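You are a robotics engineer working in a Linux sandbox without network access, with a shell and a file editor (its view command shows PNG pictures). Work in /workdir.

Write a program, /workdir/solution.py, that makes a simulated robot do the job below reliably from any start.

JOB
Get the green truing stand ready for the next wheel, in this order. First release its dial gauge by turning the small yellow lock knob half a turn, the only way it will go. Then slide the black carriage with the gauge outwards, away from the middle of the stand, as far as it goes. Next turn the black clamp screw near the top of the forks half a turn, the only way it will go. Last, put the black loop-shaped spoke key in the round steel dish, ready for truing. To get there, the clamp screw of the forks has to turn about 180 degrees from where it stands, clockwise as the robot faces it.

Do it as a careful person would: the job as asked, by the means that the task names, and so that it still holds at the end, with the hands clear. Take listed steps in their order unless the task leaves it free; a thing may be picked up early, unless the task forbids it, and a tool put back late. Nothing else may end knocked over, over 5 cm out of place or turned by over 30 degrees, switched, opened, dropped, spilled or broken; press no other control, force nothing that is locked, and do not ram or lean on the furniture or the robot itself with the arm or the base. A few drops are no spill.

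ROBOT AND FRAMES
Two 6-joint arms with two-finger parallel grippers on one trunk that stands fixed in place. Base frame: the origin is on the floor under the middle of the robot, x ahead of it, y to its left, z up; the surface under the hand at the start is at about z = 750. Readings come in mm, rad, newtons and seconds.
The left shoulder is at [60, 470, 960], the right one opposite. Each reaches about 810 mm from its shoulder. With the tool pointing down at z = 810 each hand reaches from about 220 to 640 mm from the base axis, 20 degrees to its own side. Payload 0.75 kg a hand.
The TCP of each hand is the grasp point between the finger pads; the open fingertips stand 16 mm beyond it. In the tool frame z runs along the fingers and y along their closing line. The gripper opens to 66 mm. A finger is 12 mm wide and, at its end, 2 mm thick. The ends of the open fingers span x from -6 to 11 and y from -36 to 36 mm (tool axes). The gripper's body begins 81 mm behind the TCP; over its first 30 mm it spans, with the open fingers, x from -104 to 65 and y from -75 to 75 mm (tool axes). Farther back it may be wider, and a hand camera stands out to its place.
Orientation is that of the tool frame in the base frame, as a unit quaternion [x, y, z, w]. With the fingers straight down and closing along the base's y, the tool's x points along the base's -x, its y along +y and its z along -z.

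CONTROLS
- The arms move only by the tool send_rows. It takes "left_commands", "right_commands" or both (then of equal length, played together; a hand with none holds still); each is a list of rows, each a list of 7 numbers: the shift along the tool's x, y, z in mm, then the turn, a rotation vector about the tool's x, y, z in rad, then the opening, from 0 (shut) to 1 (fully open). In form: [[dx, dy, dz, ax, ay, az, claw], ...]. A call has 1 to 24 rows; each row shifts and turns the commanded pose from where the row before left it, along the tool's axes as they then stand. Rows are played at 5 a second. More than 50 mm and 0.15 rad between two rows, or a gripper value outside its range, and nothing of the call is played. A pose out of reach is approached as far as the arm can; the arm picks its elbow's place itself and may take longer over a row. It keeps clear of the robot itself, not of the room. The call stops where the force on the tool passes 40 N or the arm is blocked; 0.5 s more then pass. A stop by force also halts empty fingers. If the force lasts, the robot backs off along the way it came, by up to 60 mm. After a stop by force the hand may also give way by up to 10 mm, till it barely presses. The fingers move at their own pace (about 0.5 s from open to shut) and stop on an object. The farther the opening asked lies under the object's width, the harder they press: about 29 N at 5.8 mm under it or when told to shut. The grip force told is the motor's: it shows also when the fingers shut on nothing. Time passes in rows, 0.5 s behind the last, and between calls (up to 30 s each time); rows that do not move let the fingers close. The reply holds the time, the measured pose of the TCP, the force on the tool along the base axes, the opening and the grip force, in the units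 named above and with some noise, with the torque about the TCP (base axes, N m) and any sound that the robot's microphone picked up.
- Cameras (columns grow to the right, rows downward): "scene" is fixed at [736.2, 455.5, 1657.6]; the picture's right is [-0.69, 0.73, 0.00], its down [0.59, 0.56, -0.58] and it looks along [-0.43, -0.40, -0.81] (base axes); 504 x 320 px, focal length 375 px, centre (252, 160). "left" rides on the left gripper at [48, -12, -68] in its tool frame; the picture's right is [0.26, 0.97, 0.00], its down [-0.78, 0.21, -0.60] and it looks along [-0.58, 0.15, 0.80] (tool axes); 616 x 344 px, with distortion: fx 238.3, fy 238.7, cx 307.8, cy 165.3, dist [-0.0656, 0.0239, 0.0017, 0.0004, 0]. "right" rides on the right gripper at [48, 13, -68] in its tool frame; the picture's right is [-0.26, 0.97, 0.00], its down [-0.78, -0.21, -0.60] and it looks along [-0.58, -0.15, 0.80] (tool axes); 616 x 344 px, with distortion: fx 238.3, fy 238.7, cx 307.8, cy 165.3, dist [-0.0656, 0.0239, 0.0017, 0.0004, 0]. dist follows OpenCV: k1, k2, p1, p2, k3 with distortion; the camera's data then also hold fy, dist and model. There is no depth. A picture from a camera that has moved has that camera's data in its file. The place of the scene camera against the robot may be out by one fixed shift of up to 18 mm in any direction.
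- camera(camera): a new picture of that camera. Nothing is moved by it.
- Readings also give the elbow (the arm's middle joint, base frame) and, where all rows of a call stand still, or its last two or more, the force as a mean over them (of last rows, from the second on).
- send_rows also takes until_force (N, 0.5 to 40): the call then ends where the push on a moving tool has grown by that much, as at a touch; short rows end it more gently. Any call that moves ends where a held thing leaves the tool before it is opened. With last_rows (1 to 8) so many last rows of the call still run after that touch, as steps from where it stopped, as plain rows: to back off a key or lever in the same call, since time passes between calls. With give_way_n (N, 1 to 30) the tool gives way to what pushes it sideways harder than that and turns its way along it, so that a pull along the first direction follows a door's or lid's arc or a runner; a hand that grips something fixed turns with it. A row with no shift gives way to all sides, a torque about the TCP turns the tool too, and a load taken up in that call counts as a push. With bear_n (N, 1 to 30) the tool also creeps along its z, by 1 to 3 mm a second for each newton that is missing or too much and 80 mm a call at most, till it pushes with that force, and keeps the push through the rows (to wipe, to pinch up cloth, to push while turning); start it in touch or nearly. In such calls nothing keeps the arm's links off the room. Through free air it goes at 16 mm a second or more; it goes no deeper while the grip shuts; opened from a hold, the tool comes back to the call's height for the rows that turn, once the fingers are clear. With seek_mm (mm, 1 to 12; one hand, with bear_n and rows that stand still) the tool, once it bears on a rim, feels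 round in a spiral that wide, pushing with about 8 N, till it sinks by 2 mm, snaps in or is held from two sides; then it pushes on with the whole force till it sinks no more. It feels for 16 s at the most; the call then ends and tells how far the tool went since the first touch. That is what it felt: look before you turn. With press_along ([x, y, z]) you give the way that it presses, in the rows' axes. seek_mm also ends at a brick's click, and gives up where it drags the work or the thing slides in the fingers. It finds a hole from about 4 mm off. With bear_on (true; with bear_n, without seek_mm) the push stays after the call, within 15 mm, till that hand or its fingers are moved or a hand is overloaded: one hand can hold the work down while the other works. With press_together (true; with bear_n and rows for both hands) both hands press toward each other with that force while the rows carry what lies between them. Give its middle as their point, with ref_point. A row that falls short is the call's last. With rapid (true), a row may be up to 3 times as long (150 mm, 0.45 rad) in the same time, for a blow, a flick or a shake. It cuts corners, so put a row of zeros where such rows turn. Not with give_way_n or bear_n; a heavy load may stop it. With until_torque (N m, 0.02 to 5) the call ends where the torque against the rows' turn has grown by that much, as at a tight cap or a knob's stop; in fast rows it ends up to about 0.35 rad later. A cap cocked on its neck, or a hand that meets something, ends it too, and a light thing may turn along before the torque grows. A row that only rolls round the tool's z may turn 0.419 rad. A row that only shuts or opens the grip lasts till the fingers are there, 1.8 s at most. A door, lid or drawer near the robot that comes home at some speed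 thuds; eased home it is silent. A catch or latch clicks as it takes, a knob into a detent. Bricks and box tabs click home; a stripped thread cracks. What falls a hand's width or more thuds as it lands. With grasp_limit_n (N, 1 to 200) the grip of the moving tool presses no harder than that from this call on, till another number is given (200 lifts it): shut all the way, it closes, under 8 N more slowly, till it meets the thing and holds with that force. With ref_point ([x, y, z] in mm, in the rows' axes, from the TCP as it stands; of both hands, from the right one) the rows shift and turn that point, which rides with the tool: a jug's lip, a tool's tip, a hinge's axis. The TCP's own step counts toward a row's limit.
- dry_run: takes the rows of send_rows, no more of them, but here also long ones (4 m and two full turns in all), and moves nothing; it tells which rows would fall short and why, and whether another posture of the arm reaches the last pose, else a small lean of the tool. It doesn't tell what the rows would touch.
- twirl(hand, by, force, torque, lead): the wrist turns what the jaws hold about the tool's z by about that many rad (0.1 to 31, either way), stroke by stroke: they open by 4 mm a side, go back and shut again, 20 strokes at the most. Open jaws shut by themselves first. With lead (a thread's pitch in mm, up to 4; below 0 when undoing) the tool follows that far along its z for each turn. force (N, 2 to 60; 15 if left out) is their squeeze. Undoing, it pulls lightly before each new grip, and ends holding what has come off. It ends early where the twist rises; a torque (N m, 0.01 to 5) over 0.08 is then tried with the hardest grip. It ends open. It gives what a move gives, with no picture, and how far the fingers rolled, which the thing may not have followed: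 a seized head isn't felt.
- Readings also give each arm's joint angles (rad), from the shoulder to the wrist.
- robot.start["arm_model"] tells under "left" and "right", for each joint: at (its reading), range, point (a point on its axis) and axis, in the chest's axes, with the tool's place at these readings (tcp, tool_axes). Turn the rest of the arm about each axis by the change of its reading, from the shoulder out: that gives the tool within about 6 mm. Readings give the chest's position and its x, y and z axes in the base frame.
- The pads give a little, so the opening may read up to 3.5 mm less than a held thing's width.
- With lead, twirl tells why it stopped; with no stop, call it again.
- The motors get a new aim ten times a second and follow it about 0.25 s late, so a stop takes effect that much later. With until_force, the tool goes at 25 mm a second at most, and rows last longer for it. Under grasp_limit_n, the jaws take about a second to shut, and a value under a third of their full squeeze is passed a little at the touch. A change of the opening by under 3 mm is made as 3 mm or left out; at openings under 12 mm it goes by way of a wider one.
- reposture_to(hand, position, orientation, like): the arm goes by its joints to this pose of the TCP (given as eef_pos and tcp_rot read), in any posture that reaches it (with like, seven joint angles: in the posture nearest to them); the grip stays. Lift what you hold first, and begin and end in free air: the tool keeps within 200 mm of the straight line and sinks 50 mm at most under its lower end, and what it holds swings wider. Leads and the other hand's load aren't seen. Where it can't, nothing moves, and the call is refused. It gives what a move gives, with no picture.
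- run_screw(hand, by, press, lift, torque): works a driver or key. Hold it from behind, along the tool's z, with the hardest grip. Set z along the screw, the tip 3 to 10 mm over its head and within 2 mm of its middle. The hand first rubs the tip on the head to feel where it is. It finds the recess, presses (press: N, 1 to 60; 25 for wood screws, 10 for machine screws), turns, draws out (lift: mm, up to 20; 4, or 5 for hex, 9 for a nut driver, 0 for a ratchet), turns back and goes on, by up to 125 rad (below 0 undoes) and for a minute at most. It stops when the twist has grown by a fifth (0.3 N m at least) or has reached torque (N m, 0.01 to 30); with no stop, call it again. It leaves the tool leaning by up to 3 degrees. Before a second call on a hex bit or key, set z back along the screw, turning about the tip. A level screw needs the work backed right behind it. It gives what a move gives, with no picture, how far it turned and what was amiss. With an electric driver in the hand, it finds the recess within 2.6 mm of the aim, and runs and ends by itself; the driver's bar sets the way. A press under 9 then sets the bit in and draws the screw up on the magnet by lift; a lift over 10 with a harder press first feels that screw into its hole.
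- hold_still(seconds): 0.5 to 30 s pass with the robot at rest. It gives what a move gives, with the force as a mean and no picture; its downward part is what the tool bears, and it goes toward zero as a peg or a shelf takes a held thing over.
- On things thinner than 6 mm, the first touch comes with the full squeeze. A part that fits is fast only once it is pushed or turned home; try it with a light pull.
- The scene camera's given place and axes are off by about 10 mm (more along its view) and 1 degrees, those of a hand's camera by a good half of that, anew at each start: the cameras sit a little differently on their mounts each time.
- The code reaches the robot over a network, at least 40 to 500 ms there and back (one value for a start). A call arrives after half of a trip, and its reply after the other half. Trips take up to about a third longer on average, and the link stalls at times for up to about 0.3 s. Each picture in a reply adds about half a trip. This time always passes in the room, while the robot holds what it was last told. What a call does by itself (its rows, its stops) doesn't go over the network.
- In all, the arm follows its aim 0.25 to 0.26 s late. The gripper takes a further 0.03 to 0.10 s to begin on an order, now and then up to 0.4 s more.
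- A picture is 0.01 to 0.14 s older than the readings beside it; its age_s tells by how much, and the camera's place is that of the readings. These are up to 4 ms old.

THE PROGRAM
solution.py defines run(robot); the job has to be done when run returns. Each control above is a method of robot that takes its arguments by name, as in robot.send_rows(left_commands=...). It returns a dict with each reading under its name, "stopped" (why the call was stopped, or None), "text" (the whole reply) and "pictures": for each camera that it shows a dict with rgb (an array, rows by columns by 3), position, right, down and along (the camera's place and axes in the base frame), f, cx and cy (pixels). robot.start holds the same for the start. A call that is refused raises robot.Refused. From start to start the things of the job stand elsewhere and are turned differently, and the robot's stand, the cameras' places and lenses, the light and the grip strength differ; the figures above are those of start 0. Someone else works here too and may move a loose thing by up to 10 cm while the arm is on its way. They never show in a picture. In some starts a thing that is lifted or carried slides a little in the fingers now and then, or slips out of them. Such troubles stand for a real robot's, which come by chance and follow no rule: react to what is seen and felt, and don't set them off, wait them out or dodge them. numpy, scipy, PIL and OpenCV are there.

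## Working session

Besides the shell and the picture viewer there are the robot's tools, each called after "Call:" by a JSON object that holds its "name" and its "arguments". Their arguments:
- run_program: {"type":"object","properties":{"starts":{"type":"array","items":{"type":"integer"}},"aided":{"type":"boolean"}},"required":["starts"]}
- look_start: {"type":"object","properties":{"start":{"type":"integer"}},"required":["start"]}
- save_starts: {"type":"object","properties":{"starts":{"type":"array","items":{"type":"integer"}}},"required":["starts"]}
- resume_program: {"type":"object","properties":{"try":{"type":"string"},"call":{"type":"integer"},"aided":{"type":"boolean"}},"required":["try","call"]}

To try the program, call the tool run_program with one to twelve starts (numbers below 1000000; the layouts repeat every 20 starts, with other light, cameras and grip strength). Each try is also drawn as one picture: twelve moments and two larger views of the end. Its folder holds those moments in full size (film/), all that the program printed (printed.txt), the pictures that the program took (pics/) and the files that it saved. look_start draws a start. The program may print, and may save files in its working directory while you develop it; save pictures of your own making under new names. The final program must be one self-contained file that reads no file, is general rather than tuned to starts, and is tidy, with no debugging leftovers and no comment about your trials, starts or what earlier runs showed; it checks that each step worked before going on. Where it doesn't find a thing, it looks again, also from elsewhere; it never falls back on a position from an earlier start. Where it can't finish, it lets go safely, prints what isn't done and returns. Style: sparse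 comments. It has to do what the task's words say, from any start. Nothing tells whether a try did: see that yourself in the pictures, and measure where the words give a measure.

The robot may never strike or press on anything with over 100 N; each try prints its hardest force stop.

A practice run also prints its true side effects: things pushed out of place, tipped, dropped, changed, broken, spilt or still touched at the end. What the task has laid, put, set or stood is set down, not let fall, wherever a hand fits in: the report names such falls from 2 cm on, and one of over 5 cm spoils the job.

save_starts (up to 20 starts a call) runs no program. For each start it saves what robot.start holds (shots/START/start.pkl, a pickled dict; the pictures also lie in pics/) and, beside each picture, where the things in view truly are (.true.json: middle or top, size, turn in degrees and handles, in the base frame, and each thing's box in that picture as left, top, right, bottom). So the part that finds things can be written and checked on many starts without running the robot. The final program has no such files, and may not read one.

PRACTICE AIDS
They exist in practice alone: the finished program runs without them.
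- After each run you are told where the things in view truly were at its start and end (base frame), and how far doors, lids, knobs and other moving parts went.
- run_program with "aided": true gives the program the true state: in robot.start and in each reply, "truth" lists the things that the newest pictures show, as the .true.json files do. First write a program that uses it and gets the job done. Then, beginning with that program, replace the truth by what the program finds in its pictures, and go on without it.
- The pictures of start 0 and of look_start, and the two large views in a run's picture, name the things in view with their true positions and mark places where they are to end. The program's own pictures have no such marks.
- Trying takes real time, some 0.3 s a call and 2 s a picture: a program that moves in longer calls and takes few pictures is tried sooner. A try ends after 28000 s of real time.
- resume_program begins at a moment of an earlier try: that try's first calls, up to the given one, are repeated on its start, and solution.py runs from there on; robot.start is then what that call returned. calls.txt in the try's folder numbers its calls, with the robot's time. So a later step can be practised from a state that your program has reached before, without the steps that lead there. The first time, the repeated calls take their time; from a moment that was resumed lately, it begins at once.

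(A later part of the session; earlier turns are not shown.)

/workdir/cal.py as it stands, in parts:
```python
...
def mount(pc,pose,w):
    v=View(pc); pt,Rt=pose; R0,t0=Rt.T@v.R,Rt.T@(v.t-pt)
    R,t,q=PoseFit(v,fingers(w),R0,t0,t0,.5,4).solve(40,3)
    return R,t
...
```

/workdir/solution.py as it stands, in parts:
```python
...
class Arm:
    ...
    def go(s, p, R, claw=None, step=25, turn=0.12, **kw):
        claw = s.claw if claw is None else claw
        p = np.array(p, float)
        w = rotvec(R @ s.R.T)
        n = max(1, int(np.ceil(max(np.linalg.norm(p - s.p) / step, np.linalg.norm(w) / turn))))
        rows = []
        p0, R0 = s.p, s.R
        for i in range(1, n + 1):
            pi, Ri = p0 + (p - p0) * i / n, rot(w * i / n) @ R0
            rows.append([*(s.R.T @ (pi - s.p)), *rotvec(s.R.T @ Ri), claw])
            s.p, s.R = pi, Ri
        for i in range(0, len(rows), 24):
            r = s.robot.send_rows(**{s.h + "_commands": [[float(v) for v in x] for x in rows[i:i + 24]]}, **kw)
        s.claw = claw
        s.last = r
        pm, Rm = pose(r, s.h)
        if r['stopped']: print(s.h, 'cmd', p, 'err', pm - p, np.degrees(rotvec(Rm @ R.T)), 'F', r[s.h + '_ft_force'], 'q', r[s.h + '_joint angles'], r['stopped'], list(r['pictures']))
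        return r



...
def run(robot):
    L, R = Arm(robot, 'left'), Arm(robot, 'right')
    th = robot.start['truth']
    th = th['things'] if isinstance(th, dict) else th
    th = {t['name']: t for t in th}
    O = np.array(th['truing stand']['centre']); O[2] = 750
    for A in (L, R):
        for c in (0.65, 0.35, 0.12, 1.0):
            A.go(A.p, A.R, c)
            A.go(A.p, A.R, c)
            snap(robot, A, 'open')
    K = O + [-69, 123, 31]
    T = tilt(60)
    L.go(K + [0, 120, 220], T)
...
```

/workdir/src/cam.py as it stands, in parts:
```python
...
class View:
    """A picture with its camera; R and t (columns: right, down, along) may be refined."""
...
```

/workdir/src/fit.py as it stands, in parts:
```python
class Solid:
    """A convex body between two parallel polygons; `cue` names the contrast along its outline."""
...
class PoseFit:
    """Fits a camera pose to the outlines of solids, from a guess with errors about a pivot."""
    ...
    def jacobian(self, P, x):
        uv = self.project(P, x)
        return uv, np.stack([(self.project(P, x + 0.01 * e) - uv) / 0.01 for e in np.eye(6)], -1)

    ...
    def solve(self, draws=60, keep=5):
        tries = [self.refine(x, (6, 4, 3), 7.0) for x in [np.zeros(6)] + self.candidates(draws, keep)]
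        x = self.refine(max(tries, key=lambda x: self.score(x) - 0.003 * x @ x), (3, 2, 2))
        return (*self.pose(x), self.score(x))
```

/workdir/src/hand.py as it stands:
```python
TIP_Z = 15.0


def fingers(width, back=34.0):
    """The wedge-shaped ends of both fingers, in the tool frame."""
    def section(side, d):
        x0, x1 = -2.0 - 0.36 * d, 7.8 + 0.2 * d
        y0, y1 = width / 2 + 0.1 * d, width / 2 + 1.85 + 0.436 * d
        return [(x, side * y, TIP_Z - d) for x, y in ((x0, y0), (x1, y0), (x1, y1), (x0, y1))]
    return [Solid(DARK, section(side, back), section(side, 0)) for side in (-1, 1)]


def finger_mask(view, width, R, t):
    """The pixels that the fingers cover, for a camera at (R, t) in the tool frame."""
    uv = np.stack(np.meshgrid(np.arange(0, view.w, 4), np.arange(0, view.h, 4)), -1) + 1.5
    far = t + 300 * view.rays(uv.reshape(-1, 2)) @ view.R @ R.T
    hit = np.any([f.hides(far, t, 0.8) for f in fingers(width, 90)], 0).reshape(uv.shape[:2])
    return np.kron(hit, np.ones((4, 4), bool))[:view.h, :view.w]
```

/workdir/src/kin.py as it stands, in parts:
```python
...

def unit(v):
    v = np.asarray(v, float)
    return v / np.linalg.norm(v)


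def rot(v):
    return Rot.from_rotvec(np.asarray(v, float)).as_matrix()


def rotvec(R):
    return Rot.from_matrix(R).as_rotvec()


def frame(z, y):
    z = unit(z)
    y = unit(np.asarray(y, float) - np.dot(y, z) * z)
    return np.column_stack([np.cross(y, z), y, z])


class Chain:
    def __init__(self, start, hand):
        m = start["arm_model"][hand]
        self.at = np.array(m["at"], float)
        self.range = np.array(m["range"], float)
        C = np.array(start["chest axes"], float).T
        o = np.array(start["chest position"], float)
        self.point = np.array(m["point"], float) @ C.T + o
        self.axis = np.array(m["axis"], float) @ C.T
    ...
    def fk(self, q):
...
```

```bash
cd /workdir; cat > src/stand.py <<'E'
# The stand's shape in its own frame: origin on the bench under the plate's middle, the carriage
# sliding outwards along -x, the lock knob pointing along +y.
KNOB = np.array([-69.0, 123.4, 31.0])
WING = np.array([-107.5, -35.0, 190.0])
TRAVEL = 40.0


def paddle(turn=0.0, slide=0.0):
    x = KNOB[0] - slide
    return box(YELLOW, (x - 12.5, x + 12.5), (116.2, 130.6), (27.9, 34.1), Y * turn)


def carriage(slide=0.0):
    x = KNOB[0] - slide
    return [box(PLAIN, (x - 16.6, x + 16.6), (67.7, 104.3), (22.5, 36)), rod(PLAIN, (x, 110, 31), Y, 3.9, 6),
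            rod(PLAIN, (x, 86, 62), Z, 4.9, 26), rod(PLAIN, (x, 86, 113), Y, 27.2, 10, 32)]


def wing(turn=0.0):
    return box(PLAIN, (-115.6, -99.4), (-38.1, -31.9), (174.2, 205.8), X * turn)


def framework():
    solids = [box(GREEN, (-139.2, 139.2), (-153.4, 153.4), (11, 12.4)),
              box(BRIGHT, (36.1, 127.2), (120.8, 145.1), (12.4, 12.6)),
              box(PLAIN, (-135.1, -34.5), (72.5, 99.5), (12.4, 20.1)),
              box(PLAIN, (-84.1, -65.4), (-54.1, -15.9), (19, 204.1)),
              box(PLAIN, (64.4, 82.3), (-54.1, -15.9), (19, 204.4)),
              box(PLAIN, (-115.8, -64.7), (-61.9, -8.1), (12.4, 19))]
    for xs, low in (((-65.4, -59.2), 150), ((56.8, 64), 165)):
        solids.append(box(PLAIN, xs, (-56.3, -13.7), (low, 228.7)))
        for side in (-1, 1):
            horn = ((5.2, 228.7), (21.3, 228.7), (21.3, 257.2), (17.9, 257.2), (5.2, 237.6))
            solids.append(Solid(PLAIN, *[[(x, -35 + side * y, z) for y, z in horn] for x in xs]))
    for side in (-1, 1):
        solids.append(rod(PLAIN, (-88.7, -35 + side * 12.7, 172), X, 2.9, 4.7, 12))
        solids.append(rod(PLAIN, (-101, -35 + side * 17.9, 20), Z, 5.5, 0.8, 12))
    return solids


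class Stand:
    """Where the stand is, and how far its parts have been moved."""

    def __init__(self, origin, yaw):
        self.origin, self.axes = np.array(origin, float), rot(Z * yaw)
        self.knob = self.slide = self.screw = 0.0
        self.framework = framework()

    def to_base(self, p, R):
        return self.origin + self.axes @ p, self.axes @ R

    def to_own(self, p, R):
        return self.axes.T @ (p - self.origin), self.axes.T @ R

    def solids(self, without=()):
        parts = {"knob": [paddle(self.knob, self.slide)], "carriage": carriage(self.slide), "screw": [wing(self.screw)]}
        return self.framework + [s for name, part in parts.items() if name not in without for s in part]
E
sed -i 's/^def unit(v):/X, Y, Z = np.eye(3)\n\n\ndef unit(v):/' src/kin.py
cat > src/arm.py <<'E'
class Failed(Exception):
    pass


class Hand:
    """One arm. Poses are true ones: the readings plus the error that the camera has shown."""

    def __init__(self, robot, name):
        self.robot, self.name = robot, name
        self.chain = Chain(robot.start, name)
        self.take(robot.start)
        self.aim = self.read
        self.claw = self.width / OPEN
        self.shift, self.twist = np.zeros(3), np.eye(3)
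        self.mount = self.given_mount(View(robot.start["pictures"][name]))
        self.slack = np.array([0.003, 0.010, 0.006, 0.008, 0.008, 0.008])

    def take(self, reply):
        self.read = (np.array(reply[self.name + "_eef_pos"], float),
                     Rot.from_quat(reply[self.name + "_tcp_rot"]).as_matrix())
        self.joints = np.array(reply[self.name + "_joint angles"], float)
        self.width = float(reply[self.name + "_gripper_width"])
        self.force = np.array(reply[self.name + "_ft_force"], float)
        self.reply = reply

    @property
    def pose(self):
        return self.read[0] + self.shift, self.twist @ self.read[1]

    def as_read(self, p, R):
        return p - self.shift, self.twist.T @ R

    def play(self, aims, width=None, step=25.0, turn=0.12, rest=0, **options):
        """Moves the commanded pose through aims, given as readings. Returns why it stopped, if it did."""
        if width is not None:
            self.claw = float(np.clip(width / OPEN, 0, 1))
        rows = []
        p, R = self.aim
        for p1, R1 in aims:
            w = rotvec(R.T @ R1)
            n = max(1, int(np.ceil(max(np.linalg.norm(p1 - p) / step, np.linalg.norm(w) / turn))))
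            for k in range(n):
                rows.append([*(rot(w * k / n).T @ R.T @ (p1 - p) / n), *(w / n), self.claw])
            p, R = p1, R1
        rows += [[0, 0, 0, 0, 0, 0, self.claw]] * rest
        self.aim = p, R
        for k in range(0, len(rows), 24):
            commands = {self.name + "_commands": np.array(rows[k:k + 24], float).tolist()}
            self.take(self.robot.send_rows(**commands, **options))
            if self.reply["stopped"]:
                print(self.name, 'STOP', self.reply["stopped"], self.force)  # DEV
                self.aim = self.read
                return self.reply["stopped"]
        return None

    def move(self, p, R, **options):
        return self.play([self.as_read(p, R)], **options)

    def nudge(self, shift, **options):
        return self.play([(self.aim[0] + shift, self.aim[1])], **options)

    def grip(self, width, **options):
        return self.play([self.aim], width, rest=2, **options)

    def settle(self, p, R, tol=0.8, tries=8):
        """Brings the tool to a pose against the joints' friction, by aiming each joint past its goal."""
        goal = self.as_read(p, R)
        lead = self.slack.copy()
        for k in range(tries):
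            miss = gap(self.read, goal)
            if np.linalg.norm(miss[:3]) < tol and np.linalg.norm(miss[3:]) < 0.03:
                break
            J = self.chain.jacobian(self.joints)
            inverse = damped_inverse(J)
            need = inverse @ miss
            lag = inverse @ gap(self.read, self.aim)
            lever = np.linalg.norm(J[:3], axis=0) + 20
            going = np.abs(need) * lever > 0.3 * tol
            ahead = np.where(going, np.maximum(lag * np.sign(need), lead) * np.sign(need), 0.7 * lag)
            ahead = np.clip(ahead, -0.04, 0.04)
            before = self.read
            offset = J @ ahead
            stopped = self.play([(goal[0] + offset[:3], rot(offset[3:]) @ goal[1])], step=8.0, turn=0.06, rest=1)
            if stopped:
                return False
            moved = np.abs(inverse @ gap(before, self.read)) * lever > 1.0
            lag = np.abs(inverse @ gap(self.read, self.aim))
            self.slack = np.where(moved & going, 0.5 * self.slack + 0.4 * np.minimum(lag, 0.025), self.slack)
            lead = self.slack.copy()
            if DEBUG: print('   settle', k, 'need', 1e3 * need, 'lag', 1e3 * (inverse @ gap(self.read, self.aim)), 'miss', gap(self.read, goal)[:3])  # DEV
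        return np.linalg.norm(goal[0] - self.read[0]) < 2.5 * tol

    def given_mount(self, view):
        p, R = self.read
        return R.T @ view.R, R.T @ (view.t - p)

    def picture(self):
        reply = self.robot.camera(camera=self.name)
        self.truth = {t['name']: t for t in (reply.get('truth') or [])}  # DEV
        return View(reply["pictures"][self.name])

    def find_mount(self, view):
        """Finds the camera's true place on the hand from the outlines of the fingers."""
        R, t = self.given_mount(view)
        R, t, score = PoseFit(view, fingers(self.width), R, t, t, 0.5, 4.0).solve(40, 3)
        self.mount = R, t
        return score

    def look(self):
        view = self.picture()
        p, R = self.pose
        view.R, view.t = R @ self.mount[0], p + R @ self.mount[1]
        view.covered = finger_mask(view, self.width, *self.mount)
        return view

    def locate(self, stand, without=(), sigma=(1.0, 3.0)):
        """Takes a picture and corrects the tool's pose by the stand in it; the view is in the stand's frame."""
        view = self.look()
        t, R = stand.to_own(view.t, view.R)
        pivot = stand.to_own(*self.pose)[0]
        view.R, view.t, view.score = PoseFit(view, stand.solids(without), R, t, pivot, *sigma).solve()
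        if view.score > 0.45:
            t, R = stand.to_base(view.t, view.R)
            R = R @ self.mount[0].T
            self.shift, self.twist = t - R @ self.mount[1] - self.read[0], R @ self.read[1].T
        return view
E
python3 - <<'E'
s=open('src/kin.py').read()
s=s.replace('''class Chain:''','''def gap(a, b):
    """The shift and turn that lead from pose a to pose b."""
    return np.r_[b[0] - a[0], rotvec(b[1] @ a[1].T)]


def damped_inverse(J):
    weight = np.array([1, 1, 1, 200, 200, 200.0])
    J = J * weight[:, None]
    return J.T @ np.linalg.inv(J @ J.T + 25 * np.eye(6)) * weight


class Chain:''')
s=s.replace('''    def ik(''','''    def jacobian(self, q):
        p, _, pts, axes = self.fk(q)
        return np.vstack([np.cross(axes, p - pts).T, axes.T])

    def ik(''')
open('src/kin.py','w').write(s)
s=open('src/hand.py').read()
open('src/hand.py','w').write("OPEN = 66.0\n"+s)
E
cat > src/e3.py <<'E'
DEBUG = True
np.set_printoptions(precision=1, suppress=True, linewidth=170)


def tilt(e):
    e = np.radians(e)
    return frame([0, -np.cos(e), -np.sin(e)], [1, 0, 0])


def run(robot):
    global DEBUG
    L = Hand(robot, 'left')
    th = {t['name']: t for t in robot.start['truth']}
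    O = np.array(th['truing stand']['centre']); O[2] = 750
    S = Stand(O, 0)
    print('mount', L.find_mount(View(robot.start['pictures']['left'])), L.mount[1])
    T = tilt(60)
    L.move(*S.to_base(KNOB + [0, 120, 220], T))
    L.move(*S.to_base(KNOB - 80 * T[:, 2], T), width=32, rest=2)
    print(L.locate(S, sigma=(3, 7)).score, L.shift)

    def tip(side):
        return np.array([7.8, side * L.width / 2, TIP_Z])

    def at(side, P):
        return S.to_base(KNOB + P - T @ tip(side), T)

    def report(side, tag):
        v = L.locate(S, ('knob',))
        p, R = S.to_own(*L.pose)
        print(tag, 'score %.2f' % v.score, 'tip', p + R @ tip(side) - KNOB, 'aim-read', L.aim[0] - L.read[0], 'F', L.force, 'shift', L.shift, 'w', L.width, 'knob', 180 - L.truth['lock knob of the gauge']['now'], 'slide', L.truth['gauge carriage']['now'])

    L.settle(*at(1, [7, 2.5, 20]))
    report(1, 'hover')
    L.settle(*at(1, [7, 2.5, 7]))
    report(1, 'hover2')
    DEBUG = False
    for k in range(9):
        L.nudge([0, 0, -3], step=1.5, rest=1)
        report(1, 'down')
        if (S.to_own(*L.pose)[0] + T @ tip(1) - KNOB)[2] < -6: break
    L.grip(0)
    report(1, 'pinch')
    L.grip(32)
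    report(1, 'open')
    DEBUG = True
    L.settle(*at(-1, [-16, 2.5, 6.5]))
    report(-1, 'side')
    DEBUG = False
    for k in range(9):
        L.nudge([3, 0, 0], step=1.5, rest=1)
        report(-1, 'across')
    for k in range(6):
        L.nudge([0, 0, -3], step=1.5, rest=1)
        report(-1, 'down')
    L.move(*at(-1, [0, 20, 40]))
    report(-1, 'up')
E
cat > build.sh <<'E'
#!/bin/bash
cd /workdir/src; for p in kin cam fit hand stand arm "$@"; do cat $p.py; echo; echo; done > ../solution.py
E
chmod +x build.sh; ./build.sh e3
```

```text
(no output)
```

Call:
{"name": "run_program", "arguments": {"starts": [0], "aided": true}}

```text
start 0: the program ran to its end; ended at 108 s after 83 calls; force stops 0; side effects: none; picture: runs/004_start0/film.png
truly, at the start (base frame, mm): lock knob of the gauge middle [431.0, 58.0, 781.0], turned to 180.0 degrees (shut 0.0, open 180.0); gauge carriage middle [431.0, 23.0, 837.0], slid to 0.0 (shut 0.0, open 40.0); clamp screw of the forks middle [395.0, -100.0, 940.0], turned to 0.0 degrees (shut 0.0, open 1080.0); spoke key middle [313.0, 150.0, 754.0], turned -46.0 degrees; steel parts dish middle [519.0, 311.0, 771.0], turned -156.0 degrees; moving fork middle [437.0, -100.0, 954.0], slid to 0.0 (shut 0.0, open 7.0); gauge plunger middle [483.0, 21.0, 863.0], slid to -0.0 (shut 0.0, open 8.0); truing stand middle [500.0, -65.0, 879.0], turned 180.0 degrees
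truly, at the end (base frame, mm): lock knob of the gauge middle [431.0, 58.0, 781.0], turned to 180.0 degrees (shut 0.0, open 180.0); gauge carriage middle [431.0, 23.0, 837.0], slid to 0.0 (shut 0.0, open 40.0); clamp screw of the forks middle [395.0, -100.0, 940.0], turned to 0.0 degrees (shut 0.0, open 1080.0); spoke key middle [313.0, 150.0, 754.0], turned -46.0 degrees; steel parts dish middle [519.0, 311.0, 771.0], turned -156.0 degrees; gauge needle middle [431.0, 32.0, 867.0], turned to -0.0 degrees (shut -5.0, open 600.0); gauge plunger middle [483.0, 21.0, 863.0], slid to -0.0 (shut 0.0, open 8.0); truing stand middle [500.0, -65.0, 879.0], turned 180.0 degrees; moving fork middle [437.0, -100.0, 954.0], slid to 0.0 (shut 0.0, open 7.0); cardboard scrap middle [760.0, -15.0, 752.0], turned -30.0 degrees
truly, parts that move: lock knob of the gauge turns from 0 (shut) to 180 (open) degrees: 180 at the start, 179.7 to 180 on the way, 180 at the end; gauge carriage slides from 0 (shut) to 40 (open) mm: 0 at the start, 0 to 0 on the way, 0 at the end; clamp screw of the forks turns from 0 (shut) to 1080 (open) degrees: 0 at the start, 0 to 0 on the way, 0 at the end; moving fork slides from 0 (shut) to 7 (open) mm: 0 at the start, 0 to 0 on the way, 0 at the end; gauge plunger slides from 0 (shut) to 8 (open) mm: -0 at the start, -0 to -0 on the way, -0 at the end; gauge needle turns from -5 (shut) to 600 (open) degrees: -0 at the start, -0 to -0 on the way, -0 at the end
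 need [  1.4 -14.2   1.7   2.7   2.4  -1.6] lag [  3.9 -36.2   5.9  -4.    5.1   7.1] miss [ 0.3 -0.3  4.6]
   settle 7 need [  0.9 -10.4   2.2  -5.5   0.9   8.5] lag [  3.5 -38.1   7.   -0.5  -4.6   3.2] miss [ 1.5 -0.5  1.1]
side score 0.68 tip [-17.8   3.2   5.5] aim-read [ 2.2 -3.7 18.7] F [ 5.4 -3.2 -7.2] shift [-1.2 -2.5 -3.2] w 31.7 knob 0.0 slide 0.0
across score 0.67 tip [-15.3   1.6   8.6] aim-read [ 3.1 -1.8 15.7] F [-3.6  2.3 -5.2] shift [-1.  -2.2 -3. ] w 31.7 knob 0.0 slide 0.0
across score 0.71 tip [-12.4   1.2  11.5] aim-read [ 3.2 -2.  12.6] F [-5.1  3.6 -5.4] shift [-1.1 -2.7 -3.1] w 31.7 knob 0.0 slide 0.0
across score 0.70 tip [-8.5  0.8 15.6] aim-read [ 2.4 -1.1  8.8] F [-7.4  5.1 -2.9] shift [-1.  -2.2 -2.8] w 31.7 knob 0.0 slide 0.0
across score 0.72 tip [-5.4  0.5 18.6] aim-read [ 2.5 -0.9  5.6] F [-8.7  6.2 -0.9] shift [-0.9 -2.2 -2.9] w 31.7 knob 0.0 slide 0.0
across score 0.72 tip [-1.  -0.2 22.9] aim-read [ 0.9 -0.1  1.1] F [-11.8   8.1   1.1] shift [-1.2 -2.1 -2.9] w 31.7 knob 0.0 slide 0.0
across score 0.74 tip [ 2.5 -0.2 25.8] aim-read [ 0.7  0.  -1.6] F [-13.4   9.1   2.1] shift [-1.  -1.9 -2.7] w 31.7 knob 0.0 slide 0.0
across score 0.73 tip [ 5.6 -1.5 26. ] aim-read [ 0.4  1.  -1.8] F [-13.9   9.5   1.8] shift [-1.1 -2.2 -2.7] w 31.7 knob 0.0 slide 0.0
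across score 0.72 tip [ 7.8 -1.9 26.3] aim-read [ 1.2  1.3 -1.9] F [-13.8   9.4   3.4] shift [-1.2 -2.3 -2.5] w 31.7 knob 0.0 slide 0.0
across score 0.70 tip [11.3 -1.2 26.6] aim-read [ 0.8  0.7 -2.4] F [-13.9   9.9   3. ] shift [-1.1 -2.2 -2.7] w 31.7 knob 0.0 slide 0.0
down score 0.69 tip [11.5 -1.1 23.4] aim-read [ 0.7  0.4 -2.1] F [-11.9   8.9   3.6] shift [-0.9 -2.5 -2.7] w 31.7 knob 0.0 slide 0.0
down score 0.69 tip [12.1 -1.5 21.5] aim-read [ 0.   0.9 -3.5] F [-3.2  1.9  4. ] shift [-1.  -2.3 -2.9] w 31.7 knob 0.0 slide 0.0
down score 0.68 tip [12.3 -1.3 18.5] aim-read [-0.3  0.8 -3.6] F [-3.4  1.9  3.9] shift [-1.2 -2.2 -3.1] w 31.7 knob 0.0 slide 0.0
down score 0.67 tip [12.7 -1.7 15.2] aim-read [-0.4  0.9 -3.8] F [-3.1  2.9  3.9] shift [-0.9 -2.4 -3.5] w 31.7 knob 0.0 slide 0.0
down score 0.66 tip [13.6 -2.  14. ] aim-read [-1.3  1.3 -5. ] F [ 2.5 -1.6  5. ] shift [-0.9 -2.3 -2.9] w 31.7 knob 0.0 slide 0.0
down score 0.67 tip [13.3 -1.4  9.9] aim-read [-1.1  0.6 -3.9] F [-1.   0.2  5. ] shift [-0.9 -2.4 -3. ] w 31.7 knob 0.0 slide 0.0
up score 0.74 tip [-1.6 20.6 24.4] aim-read [ 0.7  0.6 16.2] F [ 13.6 -10.   -6.6] shift [-1.5 -1.6 -2.7] w 31.7 knob 0.0 slide 0.0
```

```bash
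cd /workdir; cat $(ls -d runs/* | tail -1)/printed.txt
```

```text
mount 0.6135739286062589 [ 47.7 -12.3 -59.4]
0.8329176531506421 [-1.1 -2.2 -2.6]
   settle 0 need [ 73.3 104.9 -59.2  27.9 -74.9  22.6] lag [ 1.4  8.5 -6.7  7.9 -5.5  2.1] miss [-1.   2.6  0. ]
   settle 1 need [-2.9 -5.2  9.1  0.9  1.8 -6.5] lag [ -0.7 -12.7   4.   -1.    2.7   3.6] miss [ 1.2 -0.7  2.5]
   settle 2 need [ 1.4 -4.3 -1.6 -6.3 -3.5  2.1] lag [  1.8 -18.2  -1.9   5.6  -7.3  -3.3] miss [-0.1 -1.6  3. ]
   settle 3 need [ 0.5 -5.5  2.6 12.6 -3.3 -5.5] lag [  1.2 -22.4   3.3  10.6  -4.8  -2.9] miss [-0.1 -0.5  2.4]
   settle 4 need [-0.5 -4.3  0.4  4.7  2.5 -0.7] lag [ -2.6 -25.7  -1.2   0.7   6.3   0.2] miss [1.7 0.6 2.2]
   settle 5 need [-1.4 -3.4 -3.5 -9.9  2.4  2.3] lag [ -2.6 -29.3  -4.2  -2.9   2.3  -1.7] miss [ 1.5 -0.9  2.5]
   settle 6 need [-0.  -3.6 -1.4  0.9 -4.  -1.8] lag [ -1.8 -31.5  -2.2   0.2  -5.6  -1.7] miss [ 0.1 -0.1  0.7]
hover score 0.72 tip [ 7.6  2.2 19.6] aim-read [ 5.8 -3.  17.7] F [-0.6  0.2 -7. ] shift [-0.4 -2.5 -2.4] w 32.0 knob 0.0 slide 0.0
   settle 0 need [  1.4  22.4   6.9  16.2 -24.6 -17.8] lag [ 1.7  6.3  7.9 -2.  -5.8  1.7] miss [-1.2  1.4 -0.9]
   settle 1 need [ 0.4 -2.1  5.5 -5.1 -0.3  9.8] lag [ 0.7 -9.5  4.8  0.2 -4.3 -0.1] miss [ 1.4 -0.7  2.4]
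   settle 2 need [-1.1 -2.9 -2.3  2.5 -0.3 -1.4] lag [ -2.  -12.1  -1.3  -0.1  -7.2  -1.6] miss [0.9 0.4 0.7]
   settle 3 need [-0.7 -2.4  1.8 -1.3 -4.2 -1.6] lag [ -2.  -14.3   4.9   4.7  -5.2  -9.6] miss [-1.  -0.   0.6]
   settle 4 need [-0.1 -2.3  2.9  5.   1.9 -8.7] lag [ -2.2 -15.9   6.6   7.    7.3  -9.2] miss [-0.7  0.4  0.4]
   settle 5 need [-0.7 -1.7  1.8  2.2  3.3 -2.4] lag [ -1.3 -18.    5.   -1.9   3.5  -3.1] miss [ 1.3 -0.1  1.1]
   settle 6 need [ 0.9 -2.1 -1.6 -8.8 -3.8  3.2] lag [  1.6 -18.9  -4.5  -2.1  -5.7  -2.7] miss [ 0.8 -0.6  0.9]
   settle 7 need [ 0.3 -0.8 -1.5 -0.2 -2.3 -0.6] lag [  2.1 -19.8   2.3   1.8  -9.5  -3.6] miss [-1.5  0.6 -1.3]
hover2 score 0.71 tip [7.7 2.  7.9] aim-read [ 2.7 -2.8 10.3] F [-1.8  1.3 -3.5] shift [-1.2 -2.5 -2.7] w 32.0 knob 0.0 slide 0.0
down score 0.72 tip [8.2 1.1 8.7] aim-read [ 2.2 -1.7  6.2] F [-1.9  1.4 -0.7] shift [-1.3 -2.2 -3. ] w 32.0 knob 0.0 slide 0.0
down score 0.72 tip [9.2 0.2 9.5] aim-read [ 1.5 -0.7  2.6] F [-0.7  0.3  1. ] shift [-1.1 -2.  -3. ] w 32.0 knob 0.0 slide 0.0
down score 0.71 tip [10.4 -0.8 10. ] aim-read [ 0.4  0.  -0.9] F [ 2.2 -0.7  3. ] shift [-1.1 -2.2 -3. ] w 32.0 knob 0.0 slide 0.0
down score 0.70 tip [10.8 -1.5 10. ] aim-read [-0.1  0.5 -3.9] F [-0.9  0.6  4.2] shift [-1.2 -2.4 -3.1] w 32.0 knob 0.0 slide 0.0
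down score 0.72 tip [10.8 -1.6  6.8] aim-read [-0.1  0.7 -3.8] F [-2.8  2.9  4.9] shift [-1.2 -2.2 -3.3] w 32.0 knob 0.0 slide 0.0
down score 0.70 tip [11.  -1.8  3.9] aim-read [-0.2  0.5 -3.9] F [-2.8  2.1  4.8] shift [-1.1 -2.6 -3.2] w 32.0 knob 0.0 slide 0.0
down score 0.72 tip [11.5 -2.3  2.5] aim-read [-0.8  0.9 -5.5] F [-3.9  3.6  6.2] shift [-1.2 -2.7 -3.3] w 32.0 knob 0.09999999999999432 slide -0.0
down score 0.73 tip [12.  -2.6  2.6] aim-read [-1.4  1.1 -8.4] F [-3.8  3.7  9.2] shift [-1.3 -2.7 -3.1] w 31.7 knob 0.19999999999998863 slide -0.0
down score 0.71 tip [12.4 -1.2 -5.3] aim-read [-1.4  0.3 -4. ] F [-6.7  6.4  5.6] shift [-1.1 -2.3 -3.5] w 32.3 knob 0.30000000000001137 slide 0.0
pinch score 0.67 tip [12.5 -0.9 -5.3] aim-read [-5.4  0.  -3.5] F [-0.1  0.9  3.3] shift [-0.9 -2.2 -3.1] w 23.8 knob 0.0 slide 0.0
open score 0.69 tip [13.2 -1.6 -6.9] aim-read [-2.4  0.3 -2. ] F [ 4.2 -2.   3.8] shift [-1.1 -2.6 -3.2] w 31.7 knob 0.0 slide 0.0
   settle 0 need [-10.3 -19.8 -27.4 -64.1  65.   73.9] lag [  1.6 -24.7  -4.7  -4.3  -1.1   4.3] miss [ 2.7 -3.4 10.4]
   settle 1 need [  2.9 -18.   -2.7  -3.1  -4.1  -3.1] lag [  4.5 -38.5   1.   -2.8  -5.8  -1.3] miss [-0.5 -1.4  5.7]
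   settle 2 need [  2.9 -13.8   6.2   1.1  -3.6  -4.3] lag [  6.  -40.4  10.5  -1.4  -9.5   2.6] miss [-1.9  0.8 -1.1]
   settle 3 need [ 1.6 -2.8  8.7  0.4 -3.9  3.6] lag [  4.7 -35.8  10.7   3.2  -7.8   2.9] miss [-0.7  0.7 -2.3]
   settle 4 need [-1.3  3.7  1.5  4.5  1.2  0.8] lag [-1.   5.4  3.4  0.3  3.2 -0.5] miss [ 3.1 -3.2  9.5]
   settle 5 need [  1.6 -14.7  -5.7  -2.4  -1.3  -2.8] lag [  3.  -26.1  -3.    1.3  -1.7  -1.8] miss [ 0.2 -1.8  7.3]
   settle 6 need [  1.4 -14.2   1.7   2.7   2.4  -1.6] lag [  3.9 -36.2   5.9  -4.    5.1   7.1] miss [ 0.3 -0.3  4.6]
   settle 7 need [  0.9 -10.4   2.2  -5.5   0.9   8.5] lag [  3.5 -38.1   7.   -0.5  -4.6   3.2] miss [ 1.5 -0.5  1.1]
side score 0.68 tip [-17.8   3.2   5.5] aim-read [ 2.2 -3.7 18.7] F [ 5.4 -3.2 -7.2] shift [-1.2 -2.5 -3.2] w 31.7 knob 0.0 slide 0.0
across score 0.67 tip [-15.3   1.6   8.6] aim-read [ 3.1 -1.8 15.7] F [-3.6  2.3 -5.2] shift [-1.  -2.2 -3. ] w 31.7 knob 0.0 slide 0.0
across score 0.71 tip [-12.4   1.2  11.5] aim-read [ 3.2 -2.  12.6] F [-5.1  3.6 -5.4] shift [-1.1 -2.7 -3.1] w 31.7 knob 0.0 slide 0.0
across score 0.70 tip [-8.5  0.8 15.6] aim-read [ 2.4 -1.1  8.8] F [-7.4  5.1 -2.9] shift [-1.  -2.2 -2.8] w 31.7 knob 0.0 slide 0.0
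across score 0.72 tip [-5.4  0.5 18.6] aim-read [ 2.5 -0.9  5.6] F [-8.7  6.2 -0.9] shift [-0.9 -2.2 -2.9] w 31.7 knob 0.0 slide 0.0
across score 0.72 tip [-1.  -0.2 22.9] aim-read [ 0.9 -0.1  1.1] F [-11.8   8.1   1.1] shift [-1.2 -2.1 -2.9] w 31.7 knob 0.0 slide 0.0
across score 0.74 tip [ 2.5 -0.2 25.8] aim-read [ 0.7  0.  -1.6] F [-13.4   9.1   2.1] shift [-1.  -1.9 -2.7] w 31.7 knob 0.0 slide 0.0
across score 0.73 tip [ 5.6 -1.5 26. ] aim-read [ 0.4  1.  -1.8] F [-13.9   9.5   1.8] shift [-1.1 -2.2 -2.7] w 31.7 knob 0.0 slide 0.0
across score 0.72 tip [ 7.8 -1.9 26.3] aim-read [ 1.2  1.3 -1.9] F [-13.8   9.4   3.4] shift [-1.2 -2.3 -2.5] w 31.7 knob 0.0 slide 0.0
across score 0.70 tip [11.3 -1.2 26.6] aim-read [ 0.8  0.7 -2.4] F [-13.9   9.9   3. ] shift [-1.1 -2.2 -2.7] w 31.7 knob 0.0 slide 0.0
down score 0.69 tip [11.5 -1.1 23.4] aim-read [ 0.7  0.4 -2.1] F [-11.9   8.9   3.6] shift [-0.9 -2.5 -2.7] w 31.7 knob 0.0 slide 0.0
down score 0.69 tip [12.1 -1.5 21.5] aim-read [ 0.   0.9 -3.5] F [-3.2  1.9  4. ] shift [-1.  -2.3 -2.9] w 31.7 knob 0.0 slide 0.0
down score 0.68 tip [12.3 -1.3 18.5] aim-read [-0.3  0.8 -3.6] F [-3.4  1.9  3.9] shift [-1.2 -2.2 -3.1] w 31.7 knob 0.0 slide 0.0
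down score 0.67 tip [12.7 -1.7 15.2] aim-read [-0.4  0.9 -3.8] F [-3.1  2.9  3.9] shift [-0.9 -2.4 -3.5] w 31.7 knob 0.0 slide 0.0
down score 0.66 tip [13.6 -2.  14. ] aim-read [-1.3  1.3 -5. ] F [ 2.5 -1.6  5. ] shift [-0.9 -2.3 -2.9] w 31.7 knob 0.0 slide 0.0
down score 0.67 tip [13.3 -1.4  9.9] aim-read [-1.1  0.6 -3.9] F [-1.   0.2  5. ] shift [-0.9 -2.4 -3. ] w 31.7 knob 0.0 slide 0.0
up score 0.74 tip [-1.6 20.6 24.4] aim-read [ 0.7  0.6 16.2] F [ 13.6 -10.   -6.6] shift [-1.5 -1.6 -2.7] w 31.7 knob 0.0 slide 0.0
```

```bash
cd /workdir && ls && cat build.sh && cat src/kin.py src/cam.py
```

```text
build.sh
cal.py
dev.py
mont.py
par.json
pics
runs
shots
show_truth.py
solution.py
src
start0
t1.py
t2.py
t3.py
t3b.py
t4.py
t5.py
t_ik.py
v
zoom.py
#!/bin/bash
cd /workdir/src; for p in kin cam fit hand stand arm "$@"; do cat $p.py; echo; echo; done > ../solution.py
import numpy as np
from scipy.spatial.transform import Rotation as Rot


X, Y, Z = np.eye(3)


def unit(v):
    v = np.asarray(v, float)
    return v / np.linalg.norm(v)


def rot(v):
    return Rot.from_rotvec(np.asarray(v, float)).as_matrix()


def rotvec(R):
    return Rot.from_matrix(R).as_rotvec()


def frame(z, y):
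    z = unit(z)
    y = unit(np.asarray(y, float) - np.dot(y, z) * z)
    return np.column_stack([np.cross(y, z), y, z])


def gap(a, b):
    """The shift and turn that lead from pose a to pose b."""
    return np.r_[b[0] - a[0], rotvec(b[1] @ a[1].T)]


def damped_inverse(J):
    weight = np.array([1, 1, 1, 200, 200, 200.0])
    J = J * weight[:, None]
    return J.T @ np.linalg.inv(J @ J.T + 25 * np.eye(6)) * weight


class Chain:
    def __init__(self, start, hand):
        m = start["arm_model"][hand]
        self.at = np.array(m["at"], float)
        self.range = np.array(m["range"], float)
        C = np.array(start["chest axes"], float).T
        o = np.array(start["chest position"], float)
        self.point = np.array(m["point"], float) @ C.T + o
        self.axis = np.array(m["axis"], float) @ C.T
        self.tcp = C @ np.array(m["tcp"], float) + o
        self.R = Rot.from_matrix(C @ np.array(m["tool_axes"], float).T).as_matrix()
        self.live = [i for i in range(7) if np.linalg.norm(self.axis[i]) > 0.5]

    def fk(self, q):
        R, t = np.eye(3), np.zeros(3)
        pts, axes = [], []
        for i in self.live:
            a = unit(self.axis[i])
            pts.append(R @ self.point[i] + t)
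            axes.append(R @ a)
            Ri = rot(a * (q[i] - self.at[i]))
            t = t + R @ (self.point[i] - Ri @ self.point[i])
            R = R @ Ri
        return R @ self.tcp + t, R @ self.R, np.array(pts), np.array(axes)

    def jacobian(self, q):
        p, _, pts, axes = self.fk(q)
        return np.vstack([np.cross(axes, p - pts).T, axes.T])

    def ik(self, p, R, q0):
        q = np.array(q0, float)
        for _ in range(80):
            pc, Rc, pts, axes = self.fk(q)
            e = np.r_[p - pc, 200 * rotvec(R @ Rc.T)]
            if np.linalg.norm(e) < 0.05:
                break
            J = np.vstack([np.cross(axes, pc - pts).T, 200 * axes.T])
            dq = J.T @ np.linalg.solve(J @ J.T + 25 * np.eye(6), e)
            q[self.live] += dq * min(1, 0.3 / np.abs(dq).max())
            q = np.clip(q, self.range[:, 0], self.range[:, 1])
        return q, np.linalg.norm(e)
import cv2
from scipy import ndimage


class View:
    """A picture with its camera; R and t (columns: right, down, along) may be refined."""

    def __init__(self, pic):
        self.rgb = np.asarray(pic["rgb"])
        self.h, self.w = self.rgb.shape[:2]
        self.t = np.array(pic["position"], float)
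        self.R = Rot.from_matrix(np.column_stack([pic["right"], pic["down"], pic["along"]])).as_matrix()
        self.f = np.array([pic["f"], pic.get("fy", pic["f"])], float)
        self.c = np.array([pic["cx"], pic["cy"]], float)
        self.dist = np.array(pic.get("dist", np.zeros(5)), float)
        self.smooth = cv2.GaussianBlur(self.rgb.astype(np.float32), (0, 0), 0.8)
        self.covered = None
        self.maps = {}

    def bend(self, x, y):
        k1, k2, p1, p2, k3 = self.dist
        r2 = np.minimum(x * x + y * y, 4.0)
        s = 1 + r2 * (k1 + r2 * (k2 + r2 * k3))
        return np.stack([x * s + 2 * p1 * x * y + p2 * (r2 + 2 * x * x),
                         y * s + p1 * (r2 + 2 * y * y) + 2 * p2 * x * y], -1)

    def project(self, P, R=None, t=None):
        Q = (np.asarray(P, float) - (self.t if t is None else t)) @ (self.R if R is None else R)
        z = np.maximum(Q[..., 2], 1.0)
        return self.bend(Q[..., 0] / z, Q[..., 1] / z) * self.f + self.c

    def rays(self, uv):
        goal = (np.asarray(uv, float) - self.c) / self.f
        xy = goal.copy()
        for _ in range(12):
            xy += goal - self.bend(xy[..., 0], xy[..., 1])
        return np.concatenate([xy, np.ones(xy.shape[:-1] + (1,))], -1) @ self.R.T

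    def on_level(self, uv, z):
        d = self.rays(uv)
        return self.t + d * ((z - self.t[2]) / np.minimum(d[..., 2], -1e-3))[..., None]

    def inside(self, uv, margin=0):
        return ((uv[..., 0] >= margin) & (uv[..., 0] <= self.w - 1 - margin)
                & (uv[..., 1] >= margin) & (uv[..., 1] <= self.h - 1 - margin))

    def sample(self, uv):
        m = uv.astype(np.float32)
        return cv2.remap(self.smooth, m[..., 0], m[..., 1], cv2.INTER_LINEAR, borderMode=cv2.BORDER_REPLICATE)

    def edge_map(self, cue, direction):
        """At half size: the nearness of an edge whose normal points in one of 16 directions."""
        if (cue, direction) not in self.maps:
            n = np.array([np.cos(direction * np.pi / 8), np.sin(direction * np.pi / 8)])
            uv = np.stack(np.meshgrid(np.arange(0, self.w, 2), np.arange(0, self.h, 2)), -1)
            side = np.array([-n[1], n[0]])
            across = contrast(np.array(cue), self.sample(uv - 1.3 * n), self.sample(uv + 1.3 * n))
            along = contrast(np.array(PLAIN), self.sample(uv - 1.3 * side), self.sample(uv + 1.3 * side))
            edge = np.clip((across - 1.5 * along - 0.2) / 2, 0, 1).astype(np.float32)
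            self.maps[cue, direction] = cv2.GaussianBlur(cv2.dilate(edge, np.ones((3, 3))), (0, 0), 0.8)
        return self.maps[cue, direction]
```

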